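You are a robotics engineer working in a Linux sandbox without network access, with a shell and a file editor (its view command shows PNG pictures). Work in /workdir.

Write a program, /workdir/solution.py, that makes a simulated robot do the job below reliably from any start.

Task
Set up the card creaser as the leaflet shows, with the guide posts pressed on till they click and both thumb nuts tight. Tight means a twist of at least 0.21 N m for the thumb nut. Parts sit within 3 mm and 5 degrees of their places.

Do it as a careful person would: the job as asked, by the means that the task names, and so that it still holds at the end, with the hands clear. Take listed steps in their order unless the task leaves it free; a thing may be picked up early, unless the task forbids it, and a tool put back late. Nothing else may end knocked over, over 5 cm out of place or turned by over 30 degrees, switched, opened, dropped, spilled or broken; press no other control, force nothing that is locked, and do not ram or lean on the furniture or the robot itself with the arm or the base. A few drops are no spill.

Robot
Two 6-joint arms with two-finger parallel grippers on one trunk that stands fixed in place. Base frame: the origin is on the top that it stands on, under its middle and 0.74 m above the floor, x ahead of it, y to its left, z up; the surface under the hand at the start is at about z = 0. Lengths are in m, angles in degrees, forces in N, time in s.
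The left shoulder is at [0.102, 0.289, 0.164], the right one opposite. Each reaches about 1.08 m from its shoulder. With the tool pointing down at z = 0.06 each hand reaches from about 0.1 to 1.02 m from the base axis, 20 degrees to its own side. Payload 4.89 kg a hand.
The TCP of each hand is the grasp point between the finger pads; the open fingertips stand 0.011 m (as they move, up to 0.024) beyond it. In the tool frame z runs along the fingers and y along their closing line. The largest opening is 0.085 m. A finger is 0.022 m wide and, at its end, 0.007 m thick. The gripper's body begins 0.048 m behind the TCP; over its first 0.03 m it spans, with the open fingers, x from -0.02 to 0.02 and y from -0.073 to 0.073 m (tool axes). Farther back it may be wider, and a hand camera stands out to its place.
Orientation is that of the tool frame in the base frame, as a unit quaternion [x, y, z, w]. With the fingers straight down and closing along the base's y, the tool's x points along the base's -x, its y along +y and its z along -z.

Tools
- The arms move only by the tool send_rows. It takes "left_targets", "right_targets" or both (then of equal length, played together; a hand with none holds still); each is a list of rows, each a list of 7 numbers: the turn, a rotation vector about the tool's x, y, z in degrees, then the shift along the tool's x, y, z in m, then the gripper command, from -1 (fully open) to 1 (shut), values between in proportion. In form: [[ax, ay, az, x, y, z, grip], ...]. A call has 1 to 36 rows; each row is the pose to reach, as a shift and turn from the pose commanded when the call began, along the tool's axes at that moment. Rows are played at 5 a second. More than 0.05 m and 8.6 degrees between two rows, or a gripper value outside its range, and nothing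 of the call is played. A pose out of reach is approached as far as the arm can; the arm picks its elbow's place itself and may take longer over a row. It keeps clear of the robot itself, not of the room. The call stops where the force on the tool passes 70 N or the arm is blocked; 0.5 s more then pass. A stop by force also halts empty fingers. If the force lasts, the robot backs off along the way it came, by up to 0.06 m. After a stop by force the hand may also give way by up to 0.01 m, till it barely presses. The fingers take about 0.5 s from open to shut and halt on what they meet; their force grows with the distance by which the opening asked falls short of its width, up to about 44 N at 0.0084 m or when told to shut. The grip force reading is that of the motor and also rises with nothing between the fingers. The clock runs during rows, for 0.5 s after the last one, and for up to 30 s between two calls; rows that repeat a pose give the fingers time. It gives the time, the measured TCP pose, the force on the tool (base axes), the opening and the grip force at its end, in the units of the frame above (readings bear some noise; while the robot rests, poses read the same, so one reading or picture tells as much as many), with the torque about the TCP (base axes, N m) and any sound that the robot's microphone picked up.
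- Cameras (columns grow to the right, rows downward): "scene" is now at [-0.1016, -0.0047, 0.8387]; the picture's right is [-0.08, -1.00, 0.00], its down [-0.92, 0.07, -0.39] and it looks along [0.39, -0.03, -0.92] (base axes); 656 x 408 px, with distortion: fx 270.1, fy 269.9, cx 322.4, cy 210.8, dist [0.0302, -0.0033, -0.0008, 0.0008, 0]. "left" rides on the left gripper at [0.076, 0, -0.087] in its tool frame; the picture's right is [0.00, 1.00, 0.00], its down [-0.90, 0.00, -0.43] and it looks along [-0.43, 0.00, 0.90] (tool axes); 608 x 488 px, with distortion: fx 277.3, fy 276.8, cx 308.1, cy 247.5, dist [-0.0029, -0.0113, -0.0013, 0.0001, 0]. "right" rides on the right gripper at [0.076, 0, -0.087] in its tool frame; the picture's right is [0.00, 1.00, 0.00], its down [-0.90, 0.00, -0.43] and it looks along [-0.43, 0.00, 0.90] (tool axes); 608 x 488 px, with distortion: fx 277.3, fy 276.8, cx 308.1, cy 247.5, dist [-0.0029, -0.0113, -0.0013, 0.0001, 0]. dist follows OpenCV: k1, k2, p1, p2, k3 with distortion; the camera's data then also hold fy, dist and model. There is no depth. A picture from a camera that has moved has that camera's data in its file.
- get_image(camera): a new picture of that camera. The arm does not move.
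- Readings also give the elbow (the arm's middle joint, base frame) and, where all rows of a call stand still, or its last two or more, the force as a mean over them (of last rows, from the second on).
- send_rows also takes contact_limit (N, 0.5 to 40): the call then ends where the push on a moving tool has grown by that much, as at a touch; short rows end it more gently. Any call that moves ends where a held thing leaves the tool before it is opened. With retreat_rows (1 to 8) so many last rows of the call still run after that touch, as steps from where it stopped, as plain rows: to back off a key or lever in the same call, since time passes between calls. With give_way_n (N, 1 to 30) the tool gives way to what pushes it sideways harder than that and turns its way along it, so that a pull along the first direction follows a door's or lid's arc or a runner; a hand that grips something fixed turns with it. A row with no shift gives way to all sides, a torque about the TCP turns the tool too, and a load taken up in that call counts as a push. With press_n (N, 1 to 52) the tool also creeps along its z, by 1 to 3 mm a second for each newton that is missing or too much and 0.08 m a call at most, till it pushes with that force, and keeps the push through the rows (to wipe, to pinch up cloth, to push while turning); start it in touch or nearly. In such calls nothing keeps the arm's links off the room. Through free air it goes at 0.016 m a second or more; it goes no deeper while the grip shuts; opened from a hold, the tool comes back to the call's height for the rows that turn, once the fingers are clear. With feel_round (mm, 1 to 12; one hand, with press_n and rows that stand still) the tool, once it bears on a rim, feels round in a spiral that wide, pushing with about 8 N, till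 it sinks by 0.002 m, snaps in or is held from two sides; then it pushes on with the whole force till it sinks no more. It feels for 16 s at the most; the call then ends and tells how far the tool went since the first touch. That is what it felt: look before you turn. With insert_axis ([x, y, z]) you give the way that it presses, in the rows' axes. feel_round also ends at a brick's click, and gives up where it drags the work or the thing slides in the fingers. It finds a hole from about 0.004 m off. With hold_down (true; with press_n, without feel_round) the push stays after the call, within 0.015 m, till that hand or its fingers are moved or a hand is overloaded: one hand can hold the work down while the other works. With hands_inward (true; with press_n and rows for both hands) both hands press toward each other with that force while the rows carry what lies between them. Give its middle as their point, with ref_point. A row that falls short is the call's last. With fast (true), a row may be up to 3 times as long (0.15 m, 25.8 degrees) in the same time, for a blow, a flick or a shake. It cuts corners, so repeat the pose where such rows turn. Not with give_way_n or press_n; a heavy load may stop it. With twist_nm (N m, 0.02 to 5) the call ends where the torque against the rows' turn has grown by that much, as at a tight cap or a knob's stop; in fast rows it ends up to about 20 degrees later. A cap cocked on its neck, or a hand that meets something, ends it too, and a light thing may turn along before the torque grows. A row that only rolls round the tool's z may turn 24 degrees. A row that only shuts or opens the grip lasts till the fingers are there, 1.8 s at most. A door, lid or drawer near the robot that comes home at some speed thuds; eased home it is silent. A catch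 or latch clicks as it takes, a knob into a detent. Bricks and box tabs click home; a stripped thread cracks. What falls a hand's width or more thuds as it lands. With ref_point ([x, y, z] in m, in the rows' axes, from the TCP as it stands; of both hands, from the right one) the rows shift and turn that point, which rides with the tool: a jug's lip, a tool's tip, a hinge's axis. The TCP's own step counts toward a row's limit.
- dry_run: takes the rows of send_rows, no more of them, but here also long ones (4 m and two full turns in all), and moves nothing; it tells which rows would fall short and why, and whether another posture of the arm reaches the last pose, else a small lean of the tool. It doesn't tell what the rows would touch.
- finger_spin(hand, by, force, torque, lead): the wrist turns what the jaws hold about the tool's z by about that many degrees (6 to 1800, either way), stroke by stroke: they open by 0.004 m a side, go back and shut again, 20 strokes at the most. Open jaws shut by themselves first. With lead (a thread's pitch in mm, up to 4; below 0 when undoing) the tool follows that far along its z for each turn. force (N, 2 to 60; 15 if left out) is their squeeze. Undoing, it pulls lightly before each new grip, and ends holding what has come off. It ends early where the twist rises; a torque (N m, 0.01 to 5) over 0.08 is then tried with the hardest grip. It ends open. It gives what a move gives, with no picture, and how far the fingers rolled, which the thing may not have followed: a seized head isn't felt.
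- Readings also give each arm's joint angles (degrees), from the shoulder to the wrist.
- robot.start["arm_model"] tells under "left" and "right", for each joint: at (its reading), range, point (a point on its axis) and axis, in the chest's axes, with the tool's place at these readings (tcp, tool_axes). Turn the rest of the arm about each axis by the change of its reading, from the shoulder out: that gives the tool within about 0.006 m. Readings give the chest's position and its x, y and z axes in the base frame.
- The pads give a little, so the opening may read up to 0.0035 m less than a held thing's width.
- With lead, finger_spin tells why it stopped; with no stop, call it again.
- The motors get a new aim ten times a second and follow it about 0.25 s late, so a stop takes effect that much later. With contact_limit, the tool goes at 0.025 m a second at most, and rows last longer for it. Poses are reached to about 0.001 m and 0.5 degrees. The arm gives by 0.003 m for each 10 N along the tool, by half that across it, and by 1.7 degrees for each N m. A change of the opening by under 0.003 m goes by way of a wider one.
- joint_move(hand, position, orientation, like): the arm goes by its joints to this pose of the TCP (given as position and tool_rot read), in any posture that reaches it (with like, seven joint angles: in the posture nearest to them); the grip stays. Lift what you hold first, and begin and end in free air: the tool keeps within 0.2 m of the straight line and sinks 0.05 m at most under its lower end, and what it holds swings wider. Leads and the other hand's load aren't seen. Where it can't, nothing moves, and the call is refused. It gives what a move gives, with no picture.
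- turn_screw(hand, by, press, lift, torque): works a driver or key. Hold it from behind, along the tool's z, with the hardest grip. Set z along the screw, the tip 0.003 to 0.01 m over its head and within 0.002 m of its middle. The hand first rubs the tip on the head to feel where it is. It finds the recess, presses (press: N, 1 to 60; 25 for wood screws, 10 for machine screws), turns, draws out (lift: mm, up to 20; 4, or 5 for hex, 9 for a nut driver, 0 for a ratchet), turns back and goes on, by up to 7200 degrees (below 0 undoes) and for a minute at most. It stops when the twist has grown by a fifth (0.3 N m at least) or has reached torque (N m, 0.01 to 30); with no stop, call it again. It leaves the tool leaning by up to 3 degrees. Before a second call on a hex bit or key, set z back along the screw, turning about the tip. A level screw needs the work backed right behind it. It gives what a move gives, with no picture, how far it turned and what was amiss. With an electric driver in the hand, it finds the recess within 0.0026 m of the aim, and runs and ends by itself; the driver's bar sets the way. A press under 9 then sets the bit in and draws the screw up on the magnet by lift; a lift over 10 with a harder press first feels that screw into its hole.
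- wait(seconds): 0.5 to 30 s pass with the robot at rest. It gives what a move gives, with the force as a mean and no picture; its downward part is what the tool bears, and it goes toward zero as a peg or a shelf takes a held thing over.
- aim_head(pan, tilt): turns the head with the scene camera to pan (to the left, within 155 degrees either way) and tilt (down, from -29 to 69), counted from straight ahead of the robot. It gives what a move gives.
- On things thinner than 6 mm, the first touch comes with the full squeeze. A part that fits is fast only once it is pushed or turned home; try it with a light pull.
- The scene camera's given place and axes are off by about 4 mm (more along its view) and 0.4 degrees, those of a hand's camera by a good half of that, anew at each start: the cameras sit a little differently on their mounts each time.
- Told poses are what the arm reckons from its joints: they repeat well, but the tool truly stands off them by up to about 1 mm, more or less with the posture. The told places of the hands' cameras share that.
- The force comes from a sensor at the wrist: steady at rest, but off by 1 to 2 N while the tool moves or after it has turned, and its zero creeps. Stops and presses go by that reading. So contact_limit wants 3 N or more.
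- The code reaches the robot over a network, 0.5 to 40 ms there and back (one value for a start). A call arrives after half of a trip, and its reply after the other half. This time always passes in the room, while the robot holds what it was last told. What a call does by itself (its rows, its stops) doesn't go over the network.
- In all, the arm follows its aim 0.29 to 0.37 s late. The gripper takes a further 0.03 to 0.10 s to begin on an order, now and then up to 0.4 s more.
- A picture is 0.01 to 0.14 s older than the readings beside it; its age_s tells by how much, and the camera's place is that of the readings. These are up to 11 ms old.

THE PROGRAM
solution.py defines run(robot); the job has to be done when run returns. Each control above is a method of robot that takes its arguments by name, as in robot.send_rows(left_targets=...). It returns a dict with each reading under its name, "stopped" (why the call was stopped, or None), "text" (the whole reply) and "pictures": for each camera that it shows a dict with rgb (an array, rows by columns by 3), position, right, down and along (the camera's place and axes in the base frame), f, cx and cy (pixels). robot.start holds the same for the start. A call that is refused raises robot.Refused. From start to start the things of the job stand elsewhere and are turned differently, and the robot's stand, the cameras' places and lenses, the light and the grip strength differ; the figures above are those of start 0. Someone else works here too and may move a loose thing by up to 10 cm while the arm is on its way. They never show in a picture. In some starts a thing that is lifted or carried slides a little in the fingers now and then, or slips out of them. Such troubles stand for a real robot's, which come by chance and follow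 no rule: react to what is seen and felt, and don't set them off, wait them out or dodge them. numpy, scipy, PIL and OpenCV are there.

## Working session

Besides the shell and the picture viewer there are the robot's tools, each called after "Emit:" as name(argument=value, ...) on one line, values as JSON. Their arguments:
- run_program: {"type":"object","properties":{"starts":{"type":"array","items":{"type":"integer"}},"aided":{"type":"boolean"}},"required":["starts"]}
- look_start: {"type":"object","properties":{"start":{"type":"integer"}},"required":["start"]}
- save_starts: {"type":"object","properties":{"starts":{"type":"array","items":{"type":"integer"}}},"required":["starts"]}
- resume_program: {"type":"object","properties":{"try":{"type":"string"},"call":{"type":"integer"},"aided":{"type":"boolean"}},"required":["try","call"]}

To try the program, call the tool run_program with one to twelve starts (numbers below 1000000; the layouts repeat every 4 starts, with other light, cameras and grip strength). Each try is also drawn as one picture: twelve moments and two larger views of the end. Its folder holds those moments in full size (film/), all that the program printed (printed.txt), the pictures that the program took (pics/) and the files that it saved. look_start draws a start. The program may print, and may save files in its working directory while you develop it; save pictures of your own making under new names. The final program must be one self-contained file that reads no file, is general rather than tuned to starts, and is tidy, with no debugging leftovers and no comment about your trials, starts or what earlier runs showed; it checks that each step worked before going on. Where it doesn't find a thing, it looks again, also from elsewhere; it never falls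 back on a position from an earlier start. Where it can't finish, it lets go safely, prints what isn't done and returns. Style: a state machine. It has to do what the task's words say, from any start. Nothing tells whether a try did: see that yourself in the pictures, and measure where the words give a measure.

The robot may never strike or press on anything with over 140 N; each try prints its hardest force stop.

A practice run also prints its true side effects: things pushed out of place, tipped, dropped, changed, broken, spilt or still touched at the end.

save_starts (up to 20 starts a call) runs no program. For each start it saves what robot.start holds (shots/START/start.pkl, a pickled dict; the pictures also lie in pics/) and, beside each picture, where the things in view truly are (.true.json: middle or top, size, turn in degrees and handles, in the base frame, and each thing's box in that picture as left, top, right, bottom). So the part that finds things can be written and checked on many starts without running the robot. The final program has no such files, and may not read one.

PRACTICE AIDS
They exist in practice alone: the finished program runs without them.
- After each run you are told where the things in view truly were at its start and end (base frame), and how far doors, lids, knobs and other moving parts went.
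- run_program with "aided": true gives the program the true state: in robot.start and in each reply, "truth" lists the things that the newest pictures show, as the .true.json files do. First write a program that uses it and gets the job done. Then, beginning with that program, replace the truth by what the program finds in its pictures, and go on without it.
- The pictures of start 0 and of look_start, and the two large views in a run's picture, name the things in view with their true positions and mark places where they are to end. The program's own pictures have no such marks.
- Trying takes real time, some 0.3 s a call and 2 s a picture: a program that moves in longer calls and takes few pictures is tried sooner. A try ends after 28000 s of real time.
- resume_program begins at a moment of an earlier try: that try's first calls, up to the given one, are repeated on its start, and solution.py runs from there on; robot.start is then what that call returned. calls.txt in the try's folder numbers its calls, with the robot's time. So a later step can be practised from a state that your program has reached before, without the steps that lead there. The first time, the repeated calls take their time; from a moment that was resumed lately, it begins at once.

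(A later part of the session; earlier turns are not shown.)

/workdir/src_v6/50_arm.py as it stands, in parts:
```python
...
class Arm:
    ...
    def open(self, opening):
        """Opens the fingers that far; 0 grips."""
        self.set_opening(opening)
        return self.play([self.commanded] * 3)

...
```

Emit:
run_program(starts=[70,71,72,73,74,75,76,77,78,79])

```text
start 70: the program ran to its end; ended at 1119 s after 531 calls; force stops 0; side effects: none; picture: runs/041_start70/film.png
truly, at the start (base frame, m): red spacer middle [0.085, 0.085, 0.019], turned -66.0 degrees; ridged wheel middle [0.176, 0.276, 0.007], turned -90.0 degrees; blue spacer middle [0.37, 0.298, 0.034], turned -90.0 degrees; ridged wheel middle [0.264, 0.291, 0.007], turned -92.0 degrees; yellow spacer middle [0.324, 0.198, 0.009], turned -91.0 degrees; red spacer middle [0.065, -0.058, 0.019], turned -115.0 degrees; grooved wheel middle [0.099, -0.135, 0.007], turned -116.0 degrees; blue spacer middle [0.361, -0.195, 0.034], turned -70.0 degrees; grooved wheel middle [0.32, -0.12, 0.007], turned -102.0 degrees; yellow spacer middle [0.239, -0.096, 0.009], turned -88.0 degrees; card guide middle [0.405, 0.119, 0.023], turned -71.0 degrees; bridge bar middle [0.403, -0.04, 0.006], turned -121.0 degrees; guide post middle [0.201, 0.224, 0.024], turned -78.0 degrees; guide post middle [0.294, -0.236, 0.024], turned -67.0 degrees; thumb nut middle [0.2, -0.24, 0.009], turned -95.0 degrees; leaflet middle [0.636, 0.163, 0.133], turned -93.0 degrees
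truly, at the end (base frame, m): ridged wheel middle [0.245, 0.075, 0.14], turned 44.0 degrees; blue spacer middle [0.245, 0.075, 0.099], turned -90.0 degrees; ridged wheel middle [0.245, 0.075, 0.058], turned 117.0 degrees; yellow spacer middle [0.245, 0.075, 0.156], turned -91.0 degrees; red spacer middle [0.245, 0.024, 0.032], turned -168.0 degrees; grooved wheel middle [0.245, 0.025, 0.058], turned -117.0 degrees; blue spacer middle [0.245, 0.025, 0.099], turned -72.0 degrees; grooved wheel middle [0.245, 0.025, 0.14], turned -102.0 degrees; yellow spacer middle [0.245, 0.025, 0.156], turned -87.0 degrees; card guide middle [0.189, 0.05, 0.037], turned -90.0 degrees; bridge bar middle [0.245, 0.05, 0.172], turned -90.0 degrees; thumb nut middle [0.245, 0.075, 0.186], turned 110.0 degrees; thumb nut middle [0.245, 0.025, 0.186], turned 15.0 degrees; leaflet middle [0.636, 0.163, 0.133], turned -93.0 degrees
guide post on the black side: done
guide post on the amber side: done
card guide: done
red spacer on the amber side: done
red spacer on the black side: done
grooved wheel on the black side: done
ridged wheel on the amber side: done
blue spacer on the amber side: done
blue spacer on the black side: done
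grooved wheel on the black side: done
ridged wheel on the amber side: done
yellow spacer on the amber side: done
yellow spacer on the black side: done
bridge bar: done
thumb nut on the amber side: done
thumb nut on the black side: done
thumb nut on the black side: it stands a twist of 0.26 N m
thumb nut on the amber side: it stands a twist of 0.26 N m
the card creaser is set up

start 71: the program ran to its end; ended at 1122 s after 517 calls; force stops 0; side effects: none; picture: runs/041_start71/film.png
truly, at the start (base frame, m): red spacer middle [0.127, 0.088, 0.019], turned -67.0 degrees; ridged wheel middle [0.084, 0.188, 0.007], turned -62.0 degrees; blue spacer middle [0.353, 0.39, 0.034], turned -88.0 degrees; ridged wheel middle [0.2, 0.272, 0.007], turned -118.0 degrees; yellow spacer middle [0.27, 0.175, 0.009], turned -79.0 degrees; red spacer middle [0.116, -0.048, 0.019], turned -86.0 degrees; grooved wheel middle [0.173, -0.208, 0.007], turned -108.0 degrees; blue spacer middle [0.399, -0.277, 0.034], turned -122.0 degrees; grooved wheel middle [0.267, -0.179, 0.007], turned -61.0 degrees; yellow spacer middle [0.283, -0.1, 0.009], turned -75.0 degrees; card guide middle [0.356, 0.156, 0.023], turned -70.0 degrees; bridge bar middle [0.424, -0.034, 0.006], turned -119.0 degrees; guide post middle [0.421, 0.246, 0.024], turned -121.0 degrees; thumb nut middle [0.171, 0.345, 0.009], turned -102.0 degrees; guide post middle [0.35, -0.218, 0.024], turned -93.0 degrees; thumb nut middle [0.106, -0.203, 0.009], turned -104.0 degrees
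truly, at the end (base frame, m): ridged wheel middle [0.245, 0.075, 0.14], turned -169.0 degrees; blue spacer middle [0.245, 0.075, 0.099], turned -88.0 degrees; ridged wheel middle [0.245, 0.075, 0.058], turned 87.0 degrees; grooved wheel middle [0.245, 0.025, 0.058], turned 9.0 degrees; blue spacer middle [0.245, 0.025, 0.099], turned -123.0 degrees; grooved wheel middle [0.245, 0.024, 0.14], turned -61.0 degrees; yellow spacer middle [0.245, 0.025, 0.156], turned -75.0 degrees; card guide middle [0.189, 0.05, 0.037], turned -90.0 degrees; bridge bar middle [0.245, 0.05, 0.172], turned -90.0 degrees; guide post middle [0.301, 0.06, 0.038], turned -110.0 degrees; thumb nut middle [0.245, 0.075, 0.186], turned 24.0 degrees; guide post middle [0.301, 0.039, 0.038], turned -104.0 degrees; thumb nut middle [0.245, 0.025, 0.186], turned -8.0 degrees
guide post on the black side: done
guide post on the amber side: done
card guide: done
red spacer on the amber side: done
red spacer on the black side: done
grooved wheel on the black side: done
ridged wheel on the amber side: done
blue spacer on the amber side: done
blue spacer on the black side: done
grooved wheel on the black side: done
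ridged wheel on the amber side: done
yellow spacer on the amber side: done
yellow spacer on the black side: done
bridge bar: done
thumb nut on the amber side: done
thumb nut on the black side: done
thumb nut on the black side: it stands a twist of 0.26 N m
thumb nut on the amber side: it stands a twist of 0.26 N m
the card creaser is set up

start 72: the program ran to its end; ended at 1075 s after 492 calls; force stops 0; side effects: none; picture: runs/041_start72/film.png
truly, at the start (base frame, m): red spacer middle [0.313, 0.21, 0.019], turned -97.0 degrees; ridged wheel middle [0.114, 0.239, 0.007], turned -68.0 degrees; blue spacer middle [0.338, 0.328, 0.034], turned -90.0 degrees; ridged wheel middle [0.276, 0.272, 0.007], turned -84.0 degrees; yellow spacer middle [0.361, 0.061, 0.009], turned -104.0 degrees; red spacer middle [0.084, -0.046, 0.019], turned -122.0 degrees; grooved wheel middle [0.068, -0.119, 0.007], turned -103.0 degrees; blue spacer middle [0.301, -0.308, 0.034], turned -114.0 degrees; grooved wheel middle [0.216, -0.203, 0.007], turned -121.0 degrees; yellow spacer middle [0.295, -0.111, 0.009], turned -122.0 degrees; card guide middle [0.44, 0.124, 0.023], turned -105.0 degrees; bridge bar middle [0.424, -0.14, 0.006], turned -115.0 degrees; guide post middle [0.199, 0.246, 0.024], turned -89.0 degrees; guide post middle [0.343, -0.232, 0.024], turned -93.0 degrees; thumb nut middle [0.12, -0.213, 0.009], turned -70.0 degrees; leaflet middle [0.646, -0.035, 0.133], turned -93.0 degrees
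truly, at the end (base frame, m): ridged wheel middle [0.245, 0.075, 0.14], turned 142.0 degrees; blue spacer middle [0.245, 0.075, 0.099], turned -90.0 degrees; ridged wheel middle [0.245, 0.075, 0.058], turned 144.0 degrees; yellow spacer middle [0.245, 0.075, 0.156], turned -14.0 degrees; red spacer middle [0.245, 0.025, 0.032], turned -155.0 degrees; grooved wheel middle [0.245, 0.025, 0.14], turned -102.0 degrees; blue spacer middle [0.245, 0.024, 0.099], turned -112.0 degrees; grooved wheel middle [0.245, 0.025, 0.058], turned -125.0 degrees; yellow spacer middle [0.245, 0.024, 0.156], turned -122.0 degrees; card guide middle [0.189, 0.05, 0.037], turned -90.0 degrees; bridge bar middle [0.244, 0.049, 0.172], turned -90.0 degrees; thumb nut middle [0.245, 0.075, 0.186], turned 65.0 degrees; thumb nut middle [0.245, 0.025, 0.186], turned 21.0 degrees
guide post on the black side: done
guide post on the amber side: done
card guide: done
red spacer on the amber side: done
red spacer on the black side: done
grooved wheel on the black side: done
ridged wheel on the amber side: done
blue spacer on the amber side: done
blue spacer on the black side: done
grooved wheel on the black side: done
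ridged wheel on the amber side: done
yellow spacer on the amber side: done
yellow spacer on the black side: done
bridge bar: done
thumb nut on the amber side: done
thumb nut on the black side: done
thumb nut on the black side: it stands a twist of 0.26 N m
thumb nut on the amber side: it stands a twist of 0.26 N m
the card creaser is set up

start 73: the program ran to its end; ended at 1336 s after 635 calls; force stops 0; side effects: none; picture: runs/041_start73/film.png
truly, at the start (base frame, m): red spacer middle [0.068, 0.1, 0.019], turned -100.0 degrees; ridged wheel middle [0.104, 0.166, 0.007], turned -80.0 degrees; blue spacer middle [0.381, 0.35, 0.034], turned -64.0 degrees; ridged wheel middle [0.27, 0.277, 0.007], turned -93.0 degrees; yellow spacer middle [0.184, 0.181, 0.009], turned -125.0 degrees; red spacer middle [0.089, -0.028, 0.019], turned -100.0 degrees; grooved wheel middle [0.084, -0.103, 0.007], turned -63.0 degrees; blue spacer middle [0.258, -0.3, 0.034], turned -89.0 degrees; grooved wheel middle [0.352, -0.162, 0.007], turned -90.0 degrees; yellow spacer middle [0.214, -0.148, 0.009], turned -117.0 degrees; card guide middle [0.416, 0.189, 0.023], turned -69.0 degrees; bridge bar middle [0.363, -0.021, 0.006], turned -114.0 degrees; guide post middle [0.321, 0.373, 0.024], turned -60.0 degrees; guide post middle [0.265, -0.199, 0.024], turned -129.0 degrees; thumb nut middle [0.17, -0.295, 0.009], turned -69.0 degrees; leaflet middle [0.599, 0.123, 0.133], turned -77.0 degrees
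truly, at the end (base frame, m): ridged wheel middle [0.245, 0.075, 0.14], turned -135.0 degrees; blue spacer middle [0.245, 0.075, 0.099], turned -66.0 degrees; ridged wheel middle [0.245, 0.075, 0.058], turned 136.0 degrees; yellow spacer middle [0.245, 0.075, 0.156], turned -125.0 degrees; grooved wheel middle [0.245, 0.024, 0.14], turned -60.0 degrees; blue spacer middle [0.245, 0.024, 0.099], turned 75.0 degrees; grooved wheel middle [0.245, 0.025, 0.058], turned -89.0 degrees; yellow spacer middle [0.245, 0.025, 0.156], turned -117.0 degrees; card guide middle [0.189, 0.05, 0.037], turned -90.0 degrees; bridge bar middle [0.245, 0.05, 0.172], turned -90.0 degrees; guide post middle [0.301, 0.06, 0.038], turned 162.0 degrees; thumb nut middle [0.245, 0.075, 0.186], turned 67.0 degrees; thumb nut middle [0.245, 0.025, 0.186], turned 103.0 degrees; leaflet middle [0.599, 0.123, 0.133], turned -77.0 degrees
guide post on the black side: done
guide post on the amber side: the right hand didn't get where it was sent: stopped in row 14 (right hand): the held thing left the tool; the commanded pose is now the measured one
guide post on the amber side: it slipped out of the fingers
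guide post on the amber side: done
card guide: done
red spacer on the amber side: done
red spacer on the black side: done
grooved wheel on the black side: done
ridged wheel on the amber side: done
blue spacer on the amber side: done
blue spacer on the black side: done
grooved wheel on the black side: done
ridged wheel on the amber side: the right hand didn't get where it was sent: stopped in row 10 (right hand): the held thing left the tool; the commanded pose is now the measured one
ridged wheel on the amber side: it slipped out of the fingers
ridged wheel on the amber side: done
yellow spacer on the amber side: done
yellow spacer on the black side: done
bridge bar: done
thumb nut on the amber side: done
thumb nut on the black side: done
thumb nut on the black side: it stands a twist of 0.26 N m
thumb nut on the amber side: it stands a twist of 0.26 N m
the card creaser is set up

start 74: the program ran to its end; ended at 1389 s after 689 calls; force stops 0; side effects: none; picture: runs/041_start74/film.png
truly, at the start (base frame, m): red spacer middle [0.085, 0.085, 0.019], turned -66.0 degrees; ridged wheel middle [0.176, 0.276, 0.007], turned -90.0 degrees; blue spacer middle [0.37, 0.298, 0.034], turned -90.0 degrees; ridged wheel middle [0.264, 0.291, 0.007], turned -92.0 degrees; yellow spacer middle [0.324, 0.198, 0.009], turned -91.0 degrees; red spacer middle [0.065, -0.058, 0.019], turned -115.0 degrees; grooved wheel middle [0.099, -0.135, 0.007], turned -116.0 degrees; blue spacer middle [0.362, -0.195, 0.034], turned -70.0 degrees; grooved wheel middle [0.32, -0.12, 0.007], turned -102.0 degrees; yellow spacer middle [0.239, -0.096, 0.009], turned -88.0 degrees; card guide middle [0.405, 0.119, 0.023], turned -71.0 degrees; bridge bar middle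 [0.403, -0.04, 0.006], turned -121.0 degrees; guide post middle [0.201, 0.224, 0.024], turned -78.0 degrees; guide post middle [0.294, -0.236, 0.024], turned -67.0 degrees; thumb nut middle [0.2, -0.24, 0.009], turned -95.0 degrees; leaflet middle [0.636, 0.163, 0.133], turned -93.0 degrees
truly, at the end (base frame, m): ridged wheel middle [0.245, 0.075, 0.058], turned 45.0 degrees; blue spacer middle [0.245, 0.075, 0.099], turned -90.0 degrees; ridged wheel middle [0.245, 0.075, 0.14], turned 117.0 degrees; yellow spacer middle [0.245, 0.075, 0.156], turned -91.0 degrees; grooved wheel middle [0.245, 0.025, 0.058], turned -118.0 degrees; blue spacer middle [0.245, 0.025, 0.099], turned -72.0 degrees; grooved wheel middle [0.245, 0.025, 0.14], turned -103.0 degrees; yellow spacer middle [0.245, 0.025, 0.156], turned -88.0 degrees; card guide middle [0.189, 0.05, 0.037], turned -90.0 degrees; bridge bar middle [0.245, 0.05, 0.172], turned -90.0 degrees; guide post middle [0.301, 0.061, 0.038], turned -82.0 degrees; thumb nut middle [0.245, 0.075, 0.186], turned -164.0 degrees; guide post middle [0.301, 0.039, 0.038], turned -58.0 degrees; thumb nut middle [0.245, 0.025, 0.186], turned 20.0 degrees; leaflet middle [0.637, 0.163, 0.133], turned -93.0 degrees
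guide post on the black side: done
guide post on the amber side: done
card guide: done
red spacer on the amber side: done
red spacer on the black side: the right hand didn't get where it was sent: stopped in row 13 (right hand): the held thing left the tool; the commanded pose is now the measured one
red spacer on the black side: it slipped out of the fingers
red spacer on the black side: done
grooved wheel on the black side: done
ridged wheel on the amber side: the right hand didn't get where it was sent: stopped in row 28 (right hand): the held thing left the tool; the commanded pose is now the measured one
ridged wheel on the amber side: it slipped out of the fingers
ridged wheel on the amber side: done
blue spacer on the amber side: done
blue spacer on the black side: done
grooved wheel on the black side: done
ridged wheel on the amber side: the left hand didn't get where it was sent: stopped in row 14 (left hand): the held thing left the tool; the commanded pose is now the measured one
ridged wheel on the amber side: it slipped out of the fingers
ridged wheel on the amber side: done
yellow spacer on the amber side: done
yellow spacer on the black side: done
bridge bar: done
thumb nut on the amber side: the right hand didn't get where it was sent: stopped in row 21 (right hand): the held thing left the tool; the commanded pose is now the measured one
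thumb nut on the amber side: it slipped out of the fingers
thumb nut on the amber side: done
thumb nut on the black side: done
thumb nut on the black side: it stands a twist of 0.26 N m
thumb nut on the amber side: it stands a twist of 0.26 N m
the card creaser is set up

start 75: the program ran to its end; ended at 1166 s after 541 calls; force stops 0; side effects: none; picture: runs/041_start75/film.png
truly, at the start (base frame, m): red spacer middle [0.127, 0.088, 0.019], turned -67.0 degrees; ridged wheel middle [0.084, 0.188, 0.007], turned -62.0 degrees; blue spacer middle [0.353, 0.39, 0.034], turned -88.0 degrees; ridged wheel middle [0.2, 0.272, 0.007], turned -118.0 degrees; yellow spacer middle [0.27, 0.175, 0.009], turned -79.0 degrees; red spacer middle [0.116, -0.048, 0.019], turned -86.0 degrees; grooved wheel middle [0.173, -0.207, 0.007], turned -108.0 degrees; blue spacer middle [0.399, -0.277, 0.034], turned -122.0 degrees; grooved wheel middle [0.267, -0.179, 0.007], turned -61.0 degrees; yellow spacer middle [0.283, -0.1, 0.009], turned -75.0 degrees; card guide middle [0.356, 0.157, 0.023], turned -70.0 degrees; bridge bar middle [0.424, -0.034, 0.006], turned -119.0 degrees; guide post middle [0.421, 0.246, 0.024], turned -120.0 degrees; guide post middle [0.35, -0.218, 0.024], turned -93.0 degrees; thumb nut middle [0.106, -0.203, 0.009], turned -104.0 degrees; leaflet middle [0.626, -0.049, 0.133], turned -92.0 degrees
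truly, at the end (base frame, m): ridged wheel middle [0.245, 0.075, 0.058], turned -175.0 degrees; blue spacer middle [0.245, 0.075, 0.099], turned -88.0 degrees; ridged wheel middle [0.245, 0.075, 0.14], turned -2.0 degrees; yellow spacer middle [0.245, 0.075, 0.156], turned -73.0 degrees; grooved wheel middle [0.245, 0.025, 0.058], turned 58.0 degrees; blue spacer middle [0.245, 0.025, 0.099], turned -122.0 degrees; grooved wheel middle [0.245, 0.025, 0.14], turned -57.0 degrees; yellow spacer middle [0.245, 0.024, 0.156], turned -75.0 degrees; card guide middle [0.189, 0.05, 0.037], turned -90.0 degrees; bridge bar middle [0.245, 0.049, 0.172], turned -90.0 degrees; thumb nut middle [0.245, 0.075, 0.186], turned 25.0 degrees; thumb nut middle [0.245, 0.025, 0.186], turned -5.0 degrees
guide post on the black side: done
guide post on the amber side: done
card guide: done
red spacer on the amber side: done
red spacer on the black side: done
grooved wheel on the black side: done
ridged wheel on the amber side: the right hand didn't get where it was sent: stopped in row 16 (right hand): the held thing left the tool; the commanded pose is now the measured one
ridged wheel on the amber side: it slipped out of the fingers
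ridged wheel on the amber side: done
blue spacer on the amber side: done
blue spacer on the black side: done
grooved wheel on the black side: done
ridged wheel on the amber side: done
yellow spacer on the amber side: done
yellow spacer on the black side: done
bridge bar: done
thumb nut on the amber side: done
thumb nut on the black side: done
thumb nut on the black side: it stands a twist of 0.26 N m
thumb nut on the amber side: it stands a twist of 0.26 N m
the card creaser is set up

start 76: the program ran to its end; ended at 1153 s after 556 calls; force stops 0; side effects: none; picture: runs/041_start76/film.png
truly, at the start (base frame, m): red spacer middle [0.313, 0.21, 0.019], turned -97.0 degrees; ridged wheel middle [0.114, 0.239, 0.007], turned -68.0 degrees; blue spacer middle [0.338, 0.328, 0.034], turned -90.0 degrees; ridged wheel middle [0.276, 0.272, 0.007], turned -84.0 degrees; yellow spacer middle [0.361, 0.061, 0.009], turned -104.0 degrees; red spacer middle [0.084, -0.046, 0.019], turned -122.0 degrees; grooved wheel middle [0.068, -0.119, 0.007], turned -103.0 degrees; blue spacer middle [0.301, -0.308, 0.034], turned -114.0 degrees; grooved wheel middle [0.216, -0.203, 0.007], turned -121.0 degrees; yellow spacer middle [0.295, -0.111, 0.009], turned -122.0 degrees; card guide middle [0.44, 0.124, 0.023], turned -105.0 degrees; bridge bar middle [0.424, -0.14, 0.006], turned -115.0 degrees; guide post middle [0.199, 0.246, 0.024], turned -89.0 degrees; guide post middle [0.343, -0.232, 0.024], turned -93.0 degrees; thumb nut middle [0.12, -0.213, 0.009], turned -70.0 degrees; leaflet middle [0.646, -0.035, 0.133], turned -93.0 degrees
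truly, at the end (base frame, m): red spacer middle [0.245, 0.075, 0.033], turned -105.0 degrees; ridged wheel middle [0.245, 0.075, 0.14], turned 143.0 degrees; blue spacer middle [0.245, 0.075, 0.099], turned -90.0 degrees; ridged wheel middle [0.245, 0.075, 0.058], turned 144.0 degrees; yellow spacer middle [0.245, 0.075, 0.156], turned 63.0 degrees; red spacer middle [0.245, 0.025, 0.032], turned -163.0 degrees; grooved wheel middle [0.245, 0.025, 0.14], turned -104.0 degrees; blue spacer middle [0.245, 0.025, 0.099], turned -113.0 degrees; grooved wheel middle [0.245, 0.025, 0.058], turned -127.0 degrees; yellow spacer middle [0.245, 0.025, 0.156], turned -123.0 degrees; card guide middle [0.189, 0.05, 0.037], turned -90.0 degrees; bridge bar middle [0.245, 0.049, 0.172], turned -90.0 degrees; guide post middle [0.301, 0.06, 0.038], turned -49.0 degrees; thumb nut middle [0.245, 0.075, 0.186], turned 64.0 degrees; guide post middle [0.301, 0.039, 0.038], turned -103.0 degrees; thumb nut middle [0.245, 0.025, 0.186], turned -11.0 degrees
guide post on the black side: done
guide post on the amber side: done
card guide: done
red spacer on the amber side: done
red spacer on the black side: done
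grooved wheel on the black side: done
ridged wheel on the amber side: done
blue spacer on the amber side: done
blue spacer on the black side: done
grooved wheel on the black side: done
ridged wheel on the amber side: done
yellow spacer on the amber side: the left hand didn't get where it was sent: stopped in row 27 (left hand): the held thing left the tool; the commanded pose is now the measured one
yellow spacer on the amber side: it slipped out of the fingers
yellow spacer on the amber side: the left hand didn't get where it was sent: stopped in row 10 (left hand): the held thing left the tool; the commanded pose is now the measured one
yellow spacer on the amber side: it slipped out of the fingers
yellow spacer on the amber side: done
yellow spacer on the black side: done
bridge bar: done
thumb nut on the amber side: done
thumb nut on the black side: the left hand didn't get where it was sent: stopped in row 12 (left hand): the held thing left the tool; the commanded pose is now the measured one
thumb nut on the black side: it slipped out of the fingers
thumb nut on the black side: done
thumb nut on the black side: it stands a twist of 0.26 N m
thumb nut on the amber side: it stands a twist of 0.26 N m
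the card creaser is set up

start 77: the program ran to its end; ended at 1138 s after 526 calls; force stops 0; side effects: none; picture: runs/041_start77/film.png
truly, at the start (base frame, m): red spacer middle [0.068, 0.1, 0.019], turned -100.0 degrees; ridged wheel middle [0.104, 0.166, 0.007], turned -80.0 degrees; blue spacer middle [0.381, 0.35, 0.034], turned -64.0 degrees; ridged wheel middle [0.27, 0.277, 0.007], turned -93.0 degrees; yellow spacer middle [0.184, 0.181, 0.009], turned -125.0 degrees; red spacer middle [0.089, -0.028, 0.019], turned -100.0 degrees; grooved wheel middle [0.084, -0.103, 0.007], turned -63.0 degrees; blue spacer middle [0.258, -0.3, 0.034], turned -89.0 degrees; grooved wheel middle [0.352, -0.162, 0.007], turned -90.0 degrees; yellow spacer middle [0.214, -0.148, 0.009], turned -117.0 degrees; card guide middle [0.416, 0.189, 0.023], turned -69.0 degrees; bridge bar middle [0.363, -0.021, 0.006], turned -114.0 degrees; guide post middle [0.321, 0.373, 0.024], turned -60.0 degrees; guide post middle [0.265, -0.199, 0.024], turned -129.0 degrees; thumb nut middle [0.17, -0.295, 0.009], turned -69.0 degrees; leaflet middle [0.599, 0.123, 0.133], turned -77.0 degrees
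truly, at the end (base frame, m): ridged wheel middle [0.245, 0.075, 0.14], turned -169.0 degrees; blue spacer middle [0.245, 0.075, 0.099], turned -66.0 degrees; ridged wheel middle [0.245, 0.075, 0.058], turned 134.0 degrees; yellow spacer middle [0.245, 0.075, 0.156], turned -125.0 degrees; grooved wheel middle [0.245, 0.024, 0.14], turned -64.0 degrees; blue spacer middle [0.245, 0.025, 0.099], turned 74.0 degrees; grooved wheel middle [0.245, 0.024, 0.058], turned -91.0 degrees; yellow spacer middle [0.245, 0.025, 0.156], turned -117.0 degrees; card guide middle [0.189, 0.05, 0.037], turned -90.0 degrees; bridge bar middle [0.245, 0.05, 0.172], turned -90.0 degrees; thumb nut middle [0.245, 0.075, 0.186], turned 63.0 degrees; thumb nut middle [0.245, 0.025, 0.186], turned 102.0 degrees; leaflet middle [0.599, 0.123, 0.133], turned -77.0 degrees
guide post on the black side: done
guide post on the amber side: done
card guide: done
red spacer on the amber side: done
red spacer on the black side: done
grooved wheel on the black side: done
ridged wheel on the amber side: done
blue spacer on the amber side: done
blue spacer on the black side: done
grooved wheel on the black side: done
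ridged wheel on the amber side: done
yellow spacer on the amber side: done
yellow spacer on the black side: done
bridge bar: done
thumb nut on the amber side: done
thumb nut on the black side: done
thumb nut on the black side: it stands a twist of 0.26 N m
thumb nut on the amber side: it stands a twist of 0.26 N m
the card creaser is set up

start 78: the program ran to its end; ended at 1160 s after 527 calls; force stops 0; side effects: none; picture: runs/041_start78/film.png
truly, at the start (base frame, m): red spacer middle [0.085, 0.085, 0.019], turned -66.0 degrees; ridged wheel middle [0.176, 0.276, 0.007], turned -90.0 degrees; blue spacer middle [0.37, 0.298, 0.034], turned -90.0 degrees; ridged wheel middle [0.264, 0.291, 0.007], turned -92.0 degrees; yellow spacer middle [0.324, 0.198, 0.009], turned -91.0 degrees; red spacer middle [0.065, -0.058, 0.019], turned -115.0 degrees; grooved wheel middle [0.099, -0.135, 0.007], turned -116.0 degrees; blue spacer middle [0.361, -0.195, 0.034], turned -70.0 degrees; grooved wheel middle [0.32, -0.12, 0.007], turned -102.0 degrees; yellow spacer middle [0.239, -0.096, 0.009], turned -88.0 degrees; card guide middle [0.405, 0.119, 0.023], turned -71.0 degrees; bridge bar middle [0.403, -0.04, 0.006], turned -121.0 degrees; guide post middle [0.201, 0.224, 0.024], turned -78.0 degrees; guide post middle [0.294, -0.236, 0.024], turned -67.0 degrees; thumb nut middle [0.2, -0.24, 0.009], turned -95.0 degrees; leaflet middle [0.636, 0.163, 0.133], turned -93.0 degrees
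truly, at the end (base frame, m): ridged wheel middle [0.245, 0.075, 0.14], turned 44.0 degrees; blue spacer middle [0.245, 0.075, 0.099], turned -90.0 degrees; ridged wheel middle [0.245, 0.075, 0.058], turned 122.0 degrees; yellow spacer middle [0.245, 0.075, 0.156], turned -91.0 degrees; grooved wheel middle [0.245, 0.025, 0.14], turned -117.0 degrees; blue spacer middle [0.245, 0.025, 0.099], turned -74.0 degrees; grooved wheel middle [0.245, 0.025, 0.058], turned -99.0 degrees; yellow spacer middle [0.245, 0.025, 0.156], turned -88.0 degrees; card guide middle [0.189, 0.05, 0.037], turned -90.0 degrees; bridge bar middle [0.245, 0.05, 0.172], turned -90.0 degrees; thumb nut middle [0.245, 0.075, 0.186], turned 112.0 degrees; thumb nut middle [0.245, 0.025, 0.186], turned 17.0 degrees; leaflet middle [0.636, 0.163, 0.133], turned -93.0 degrees
guide post on the black side: done
guide post on the amber side: done
card guide: done
red spacer on the amber side: done
red spacer on the black side: done
grooved wheel on the black side: done
ridged wheel on the amber side: done
blue spacer on the amber side: done
blue spacer on the black side: done
grooved wheel on the black side: done
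ridged wheel on the amber side: done
yellow spacer on the amber side: done
yellow spacer on the black side: done
bridge bar: done
thumb nut on the amber side: done
thumb nut on the black side: done
thumb nut on the black side: it stands a twist of 0.26 N m
thumb nut on the amber side: it stands a twist of 0.26 N m
the card creaser is set up

start 79: the program ran to its end; ended at 1290 s after 661 calls; force stops 0; side effects: none; picture: runs/041_start79/film.png
truly, at the start (base frame, m): red spacer middle [0.127, 0.088, 0.019], turned -67.0 degrees; ridged wheel middle [0.084, 0.188, 0.007], turned -62.0 degrees; blue spacer middle [0.353, 0.39, 0.034], turned -88.0 degrees; ridged wheel middle [0.2, 0.272, 0.007], turned -118.0 degrees; yellow spacer middle [0.27, 0.175, 0.009], turned -79.0 degrees; red spacer middle [0.116, -0.048, 0.019], turned -86.0 degrees; grooved wheel middle [0.173, -0.208, 0.007], turned -108.0 degrees; blue spacer middle [0.399, -0.277, 0.034], turned -122.0 degrees; grooved wheel middle [0.267, -0.179, 0.007], turned -61.0 degrees; yellow spacer middle [0.283, -0.1, 0.009], turned -75.0 degrees; card guide middle [0.356, 0.156, 0.023], turned -70.0 degrees; bridge bar middle [0.424, -0.034, 0.006], turned -119.0 degrees; guide post middle [0.421, 0.246, 0.024], turned -121.0 degrees; thumb nut middle [0.171, 0.345, 0.009], turned -102.0 degrees; guide post middle [0.35, -0.218, 0.024], turned -93.0 degrees; thumb nut middle [0.106, -0.203, 0.009], turned -104.0 degrees
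truly, at the end (base frame, m): ridged wheel middle [0.245, 0.075, 0.14], turned -168.0 degrees; blue spacer middle [0.245, 0.075, 0.099], turned -88.0 degrees; ridged wheel middle [0.245, 0.075, 0.058], turned 80.0 degrees; yellow spacer middle [0.245, 0.075, 0.156], turned -78.0 degrees; grooved wheel middle [0.245, 0.025, 0.14], turned -105.0 degrees; blue spacer middle [0.245, 0.025, 0.099], turned -122.0 degrees; grooved wheel middle [0.245, 0.024, 0.058], turned -92.0 degrees; yellow spacer middle [0.245, 0.025, 0.156], turned -76.0 degrees; card guide middle [0.189, 0.049, 0.037], turned -90.0 degrees; bridge bar middle [0.245, 0.05, 0.172], turned -90.0 degrees; thumb nut middle [0.245, 0.075, 0.186], turned 26.0 degrees; thumb nut middle [0.245, 0.025, 0.186], turned -155.0 degrees
guide post on the black side: done
guide post on the amber side: done
card guide: done
red spacer on the amber side: done
red spacer on the black side: done
grooved wheel on the black side: the left hand didn't get where it was sent: stopped in row 13 (left hand): the held thing left the tool; the commanded pose is now the measured one
grooved wheel on the black side: it slipped out of the fingers
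grooved wheel on the black side: done
ridged wheel on the amber side: done
blue spacer on the amber side: done
blue spacer on the black side: done
grooved wheel on the black side: done
ridged wheel on the amber side: done
yellow spacer on the amber side: done
yellow spacer on the black side: done
bridge bar: done
thumb nut on the amber side: done
thumb nut on the black side: the left hand didn't get where it was sent: stopped in row 8 (left hand): the held thing left the tool; the commanded pose is now the measured one
thumb nut on the black side: it slipped out of the fingers
thumb nut on the black side: done
thumb nut on the black side: it stands a twist of 0.26 N m
thumb nut on the amber side: it stands a twist of 0.26 N m
the card creaser is set up
```

```bash
cd /workdir; cmp solution.py final_d.py && cmp solution.py runs/041_start79/solution.py && echo "solution.py is the tested file"; python3 verify.py 041 >/dev/null; python3 -c "
from PIL import Image
Image.open('v/verify.png').resize((1500,600)).save('v/verify_s.png')"; grep -c "slipped" runs/041_start7*/printed.txt | tr '\n' ' '; echo; grep -l "didn't go on\|not done\|isn't in" runs/041_start7*/printed.txt; grep -n -i "truth\|pickle\|debug\|open(\|start [0-9]" solution.py; wc -l solution.py
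```

```text
solution.py is the tested file
runs/041_start70/printed.txt:0 runs/041_start71/printed.txt:0 runs/041_start72/printed.txt:0 runs/041_start73/printed.txt:2 runs/041_start74/printed.txt:4 runs/041_start75/printed.txt:1 runs/041_start76/printed.txt:3 runs/041_start77/printed.txt:0 runs/041_start78/printed.txt:0 runs/041_start79/printed.txt:2 
1821 solution.py
```

View /workdir/v/verify_s.png

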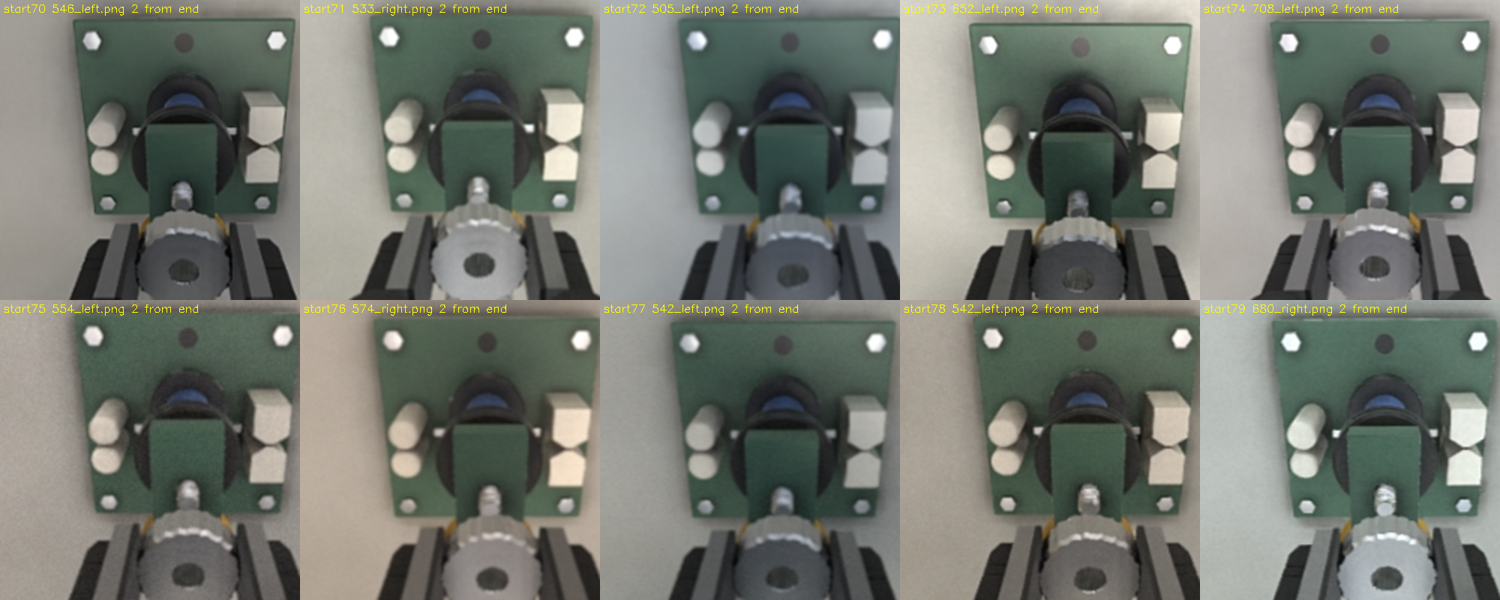

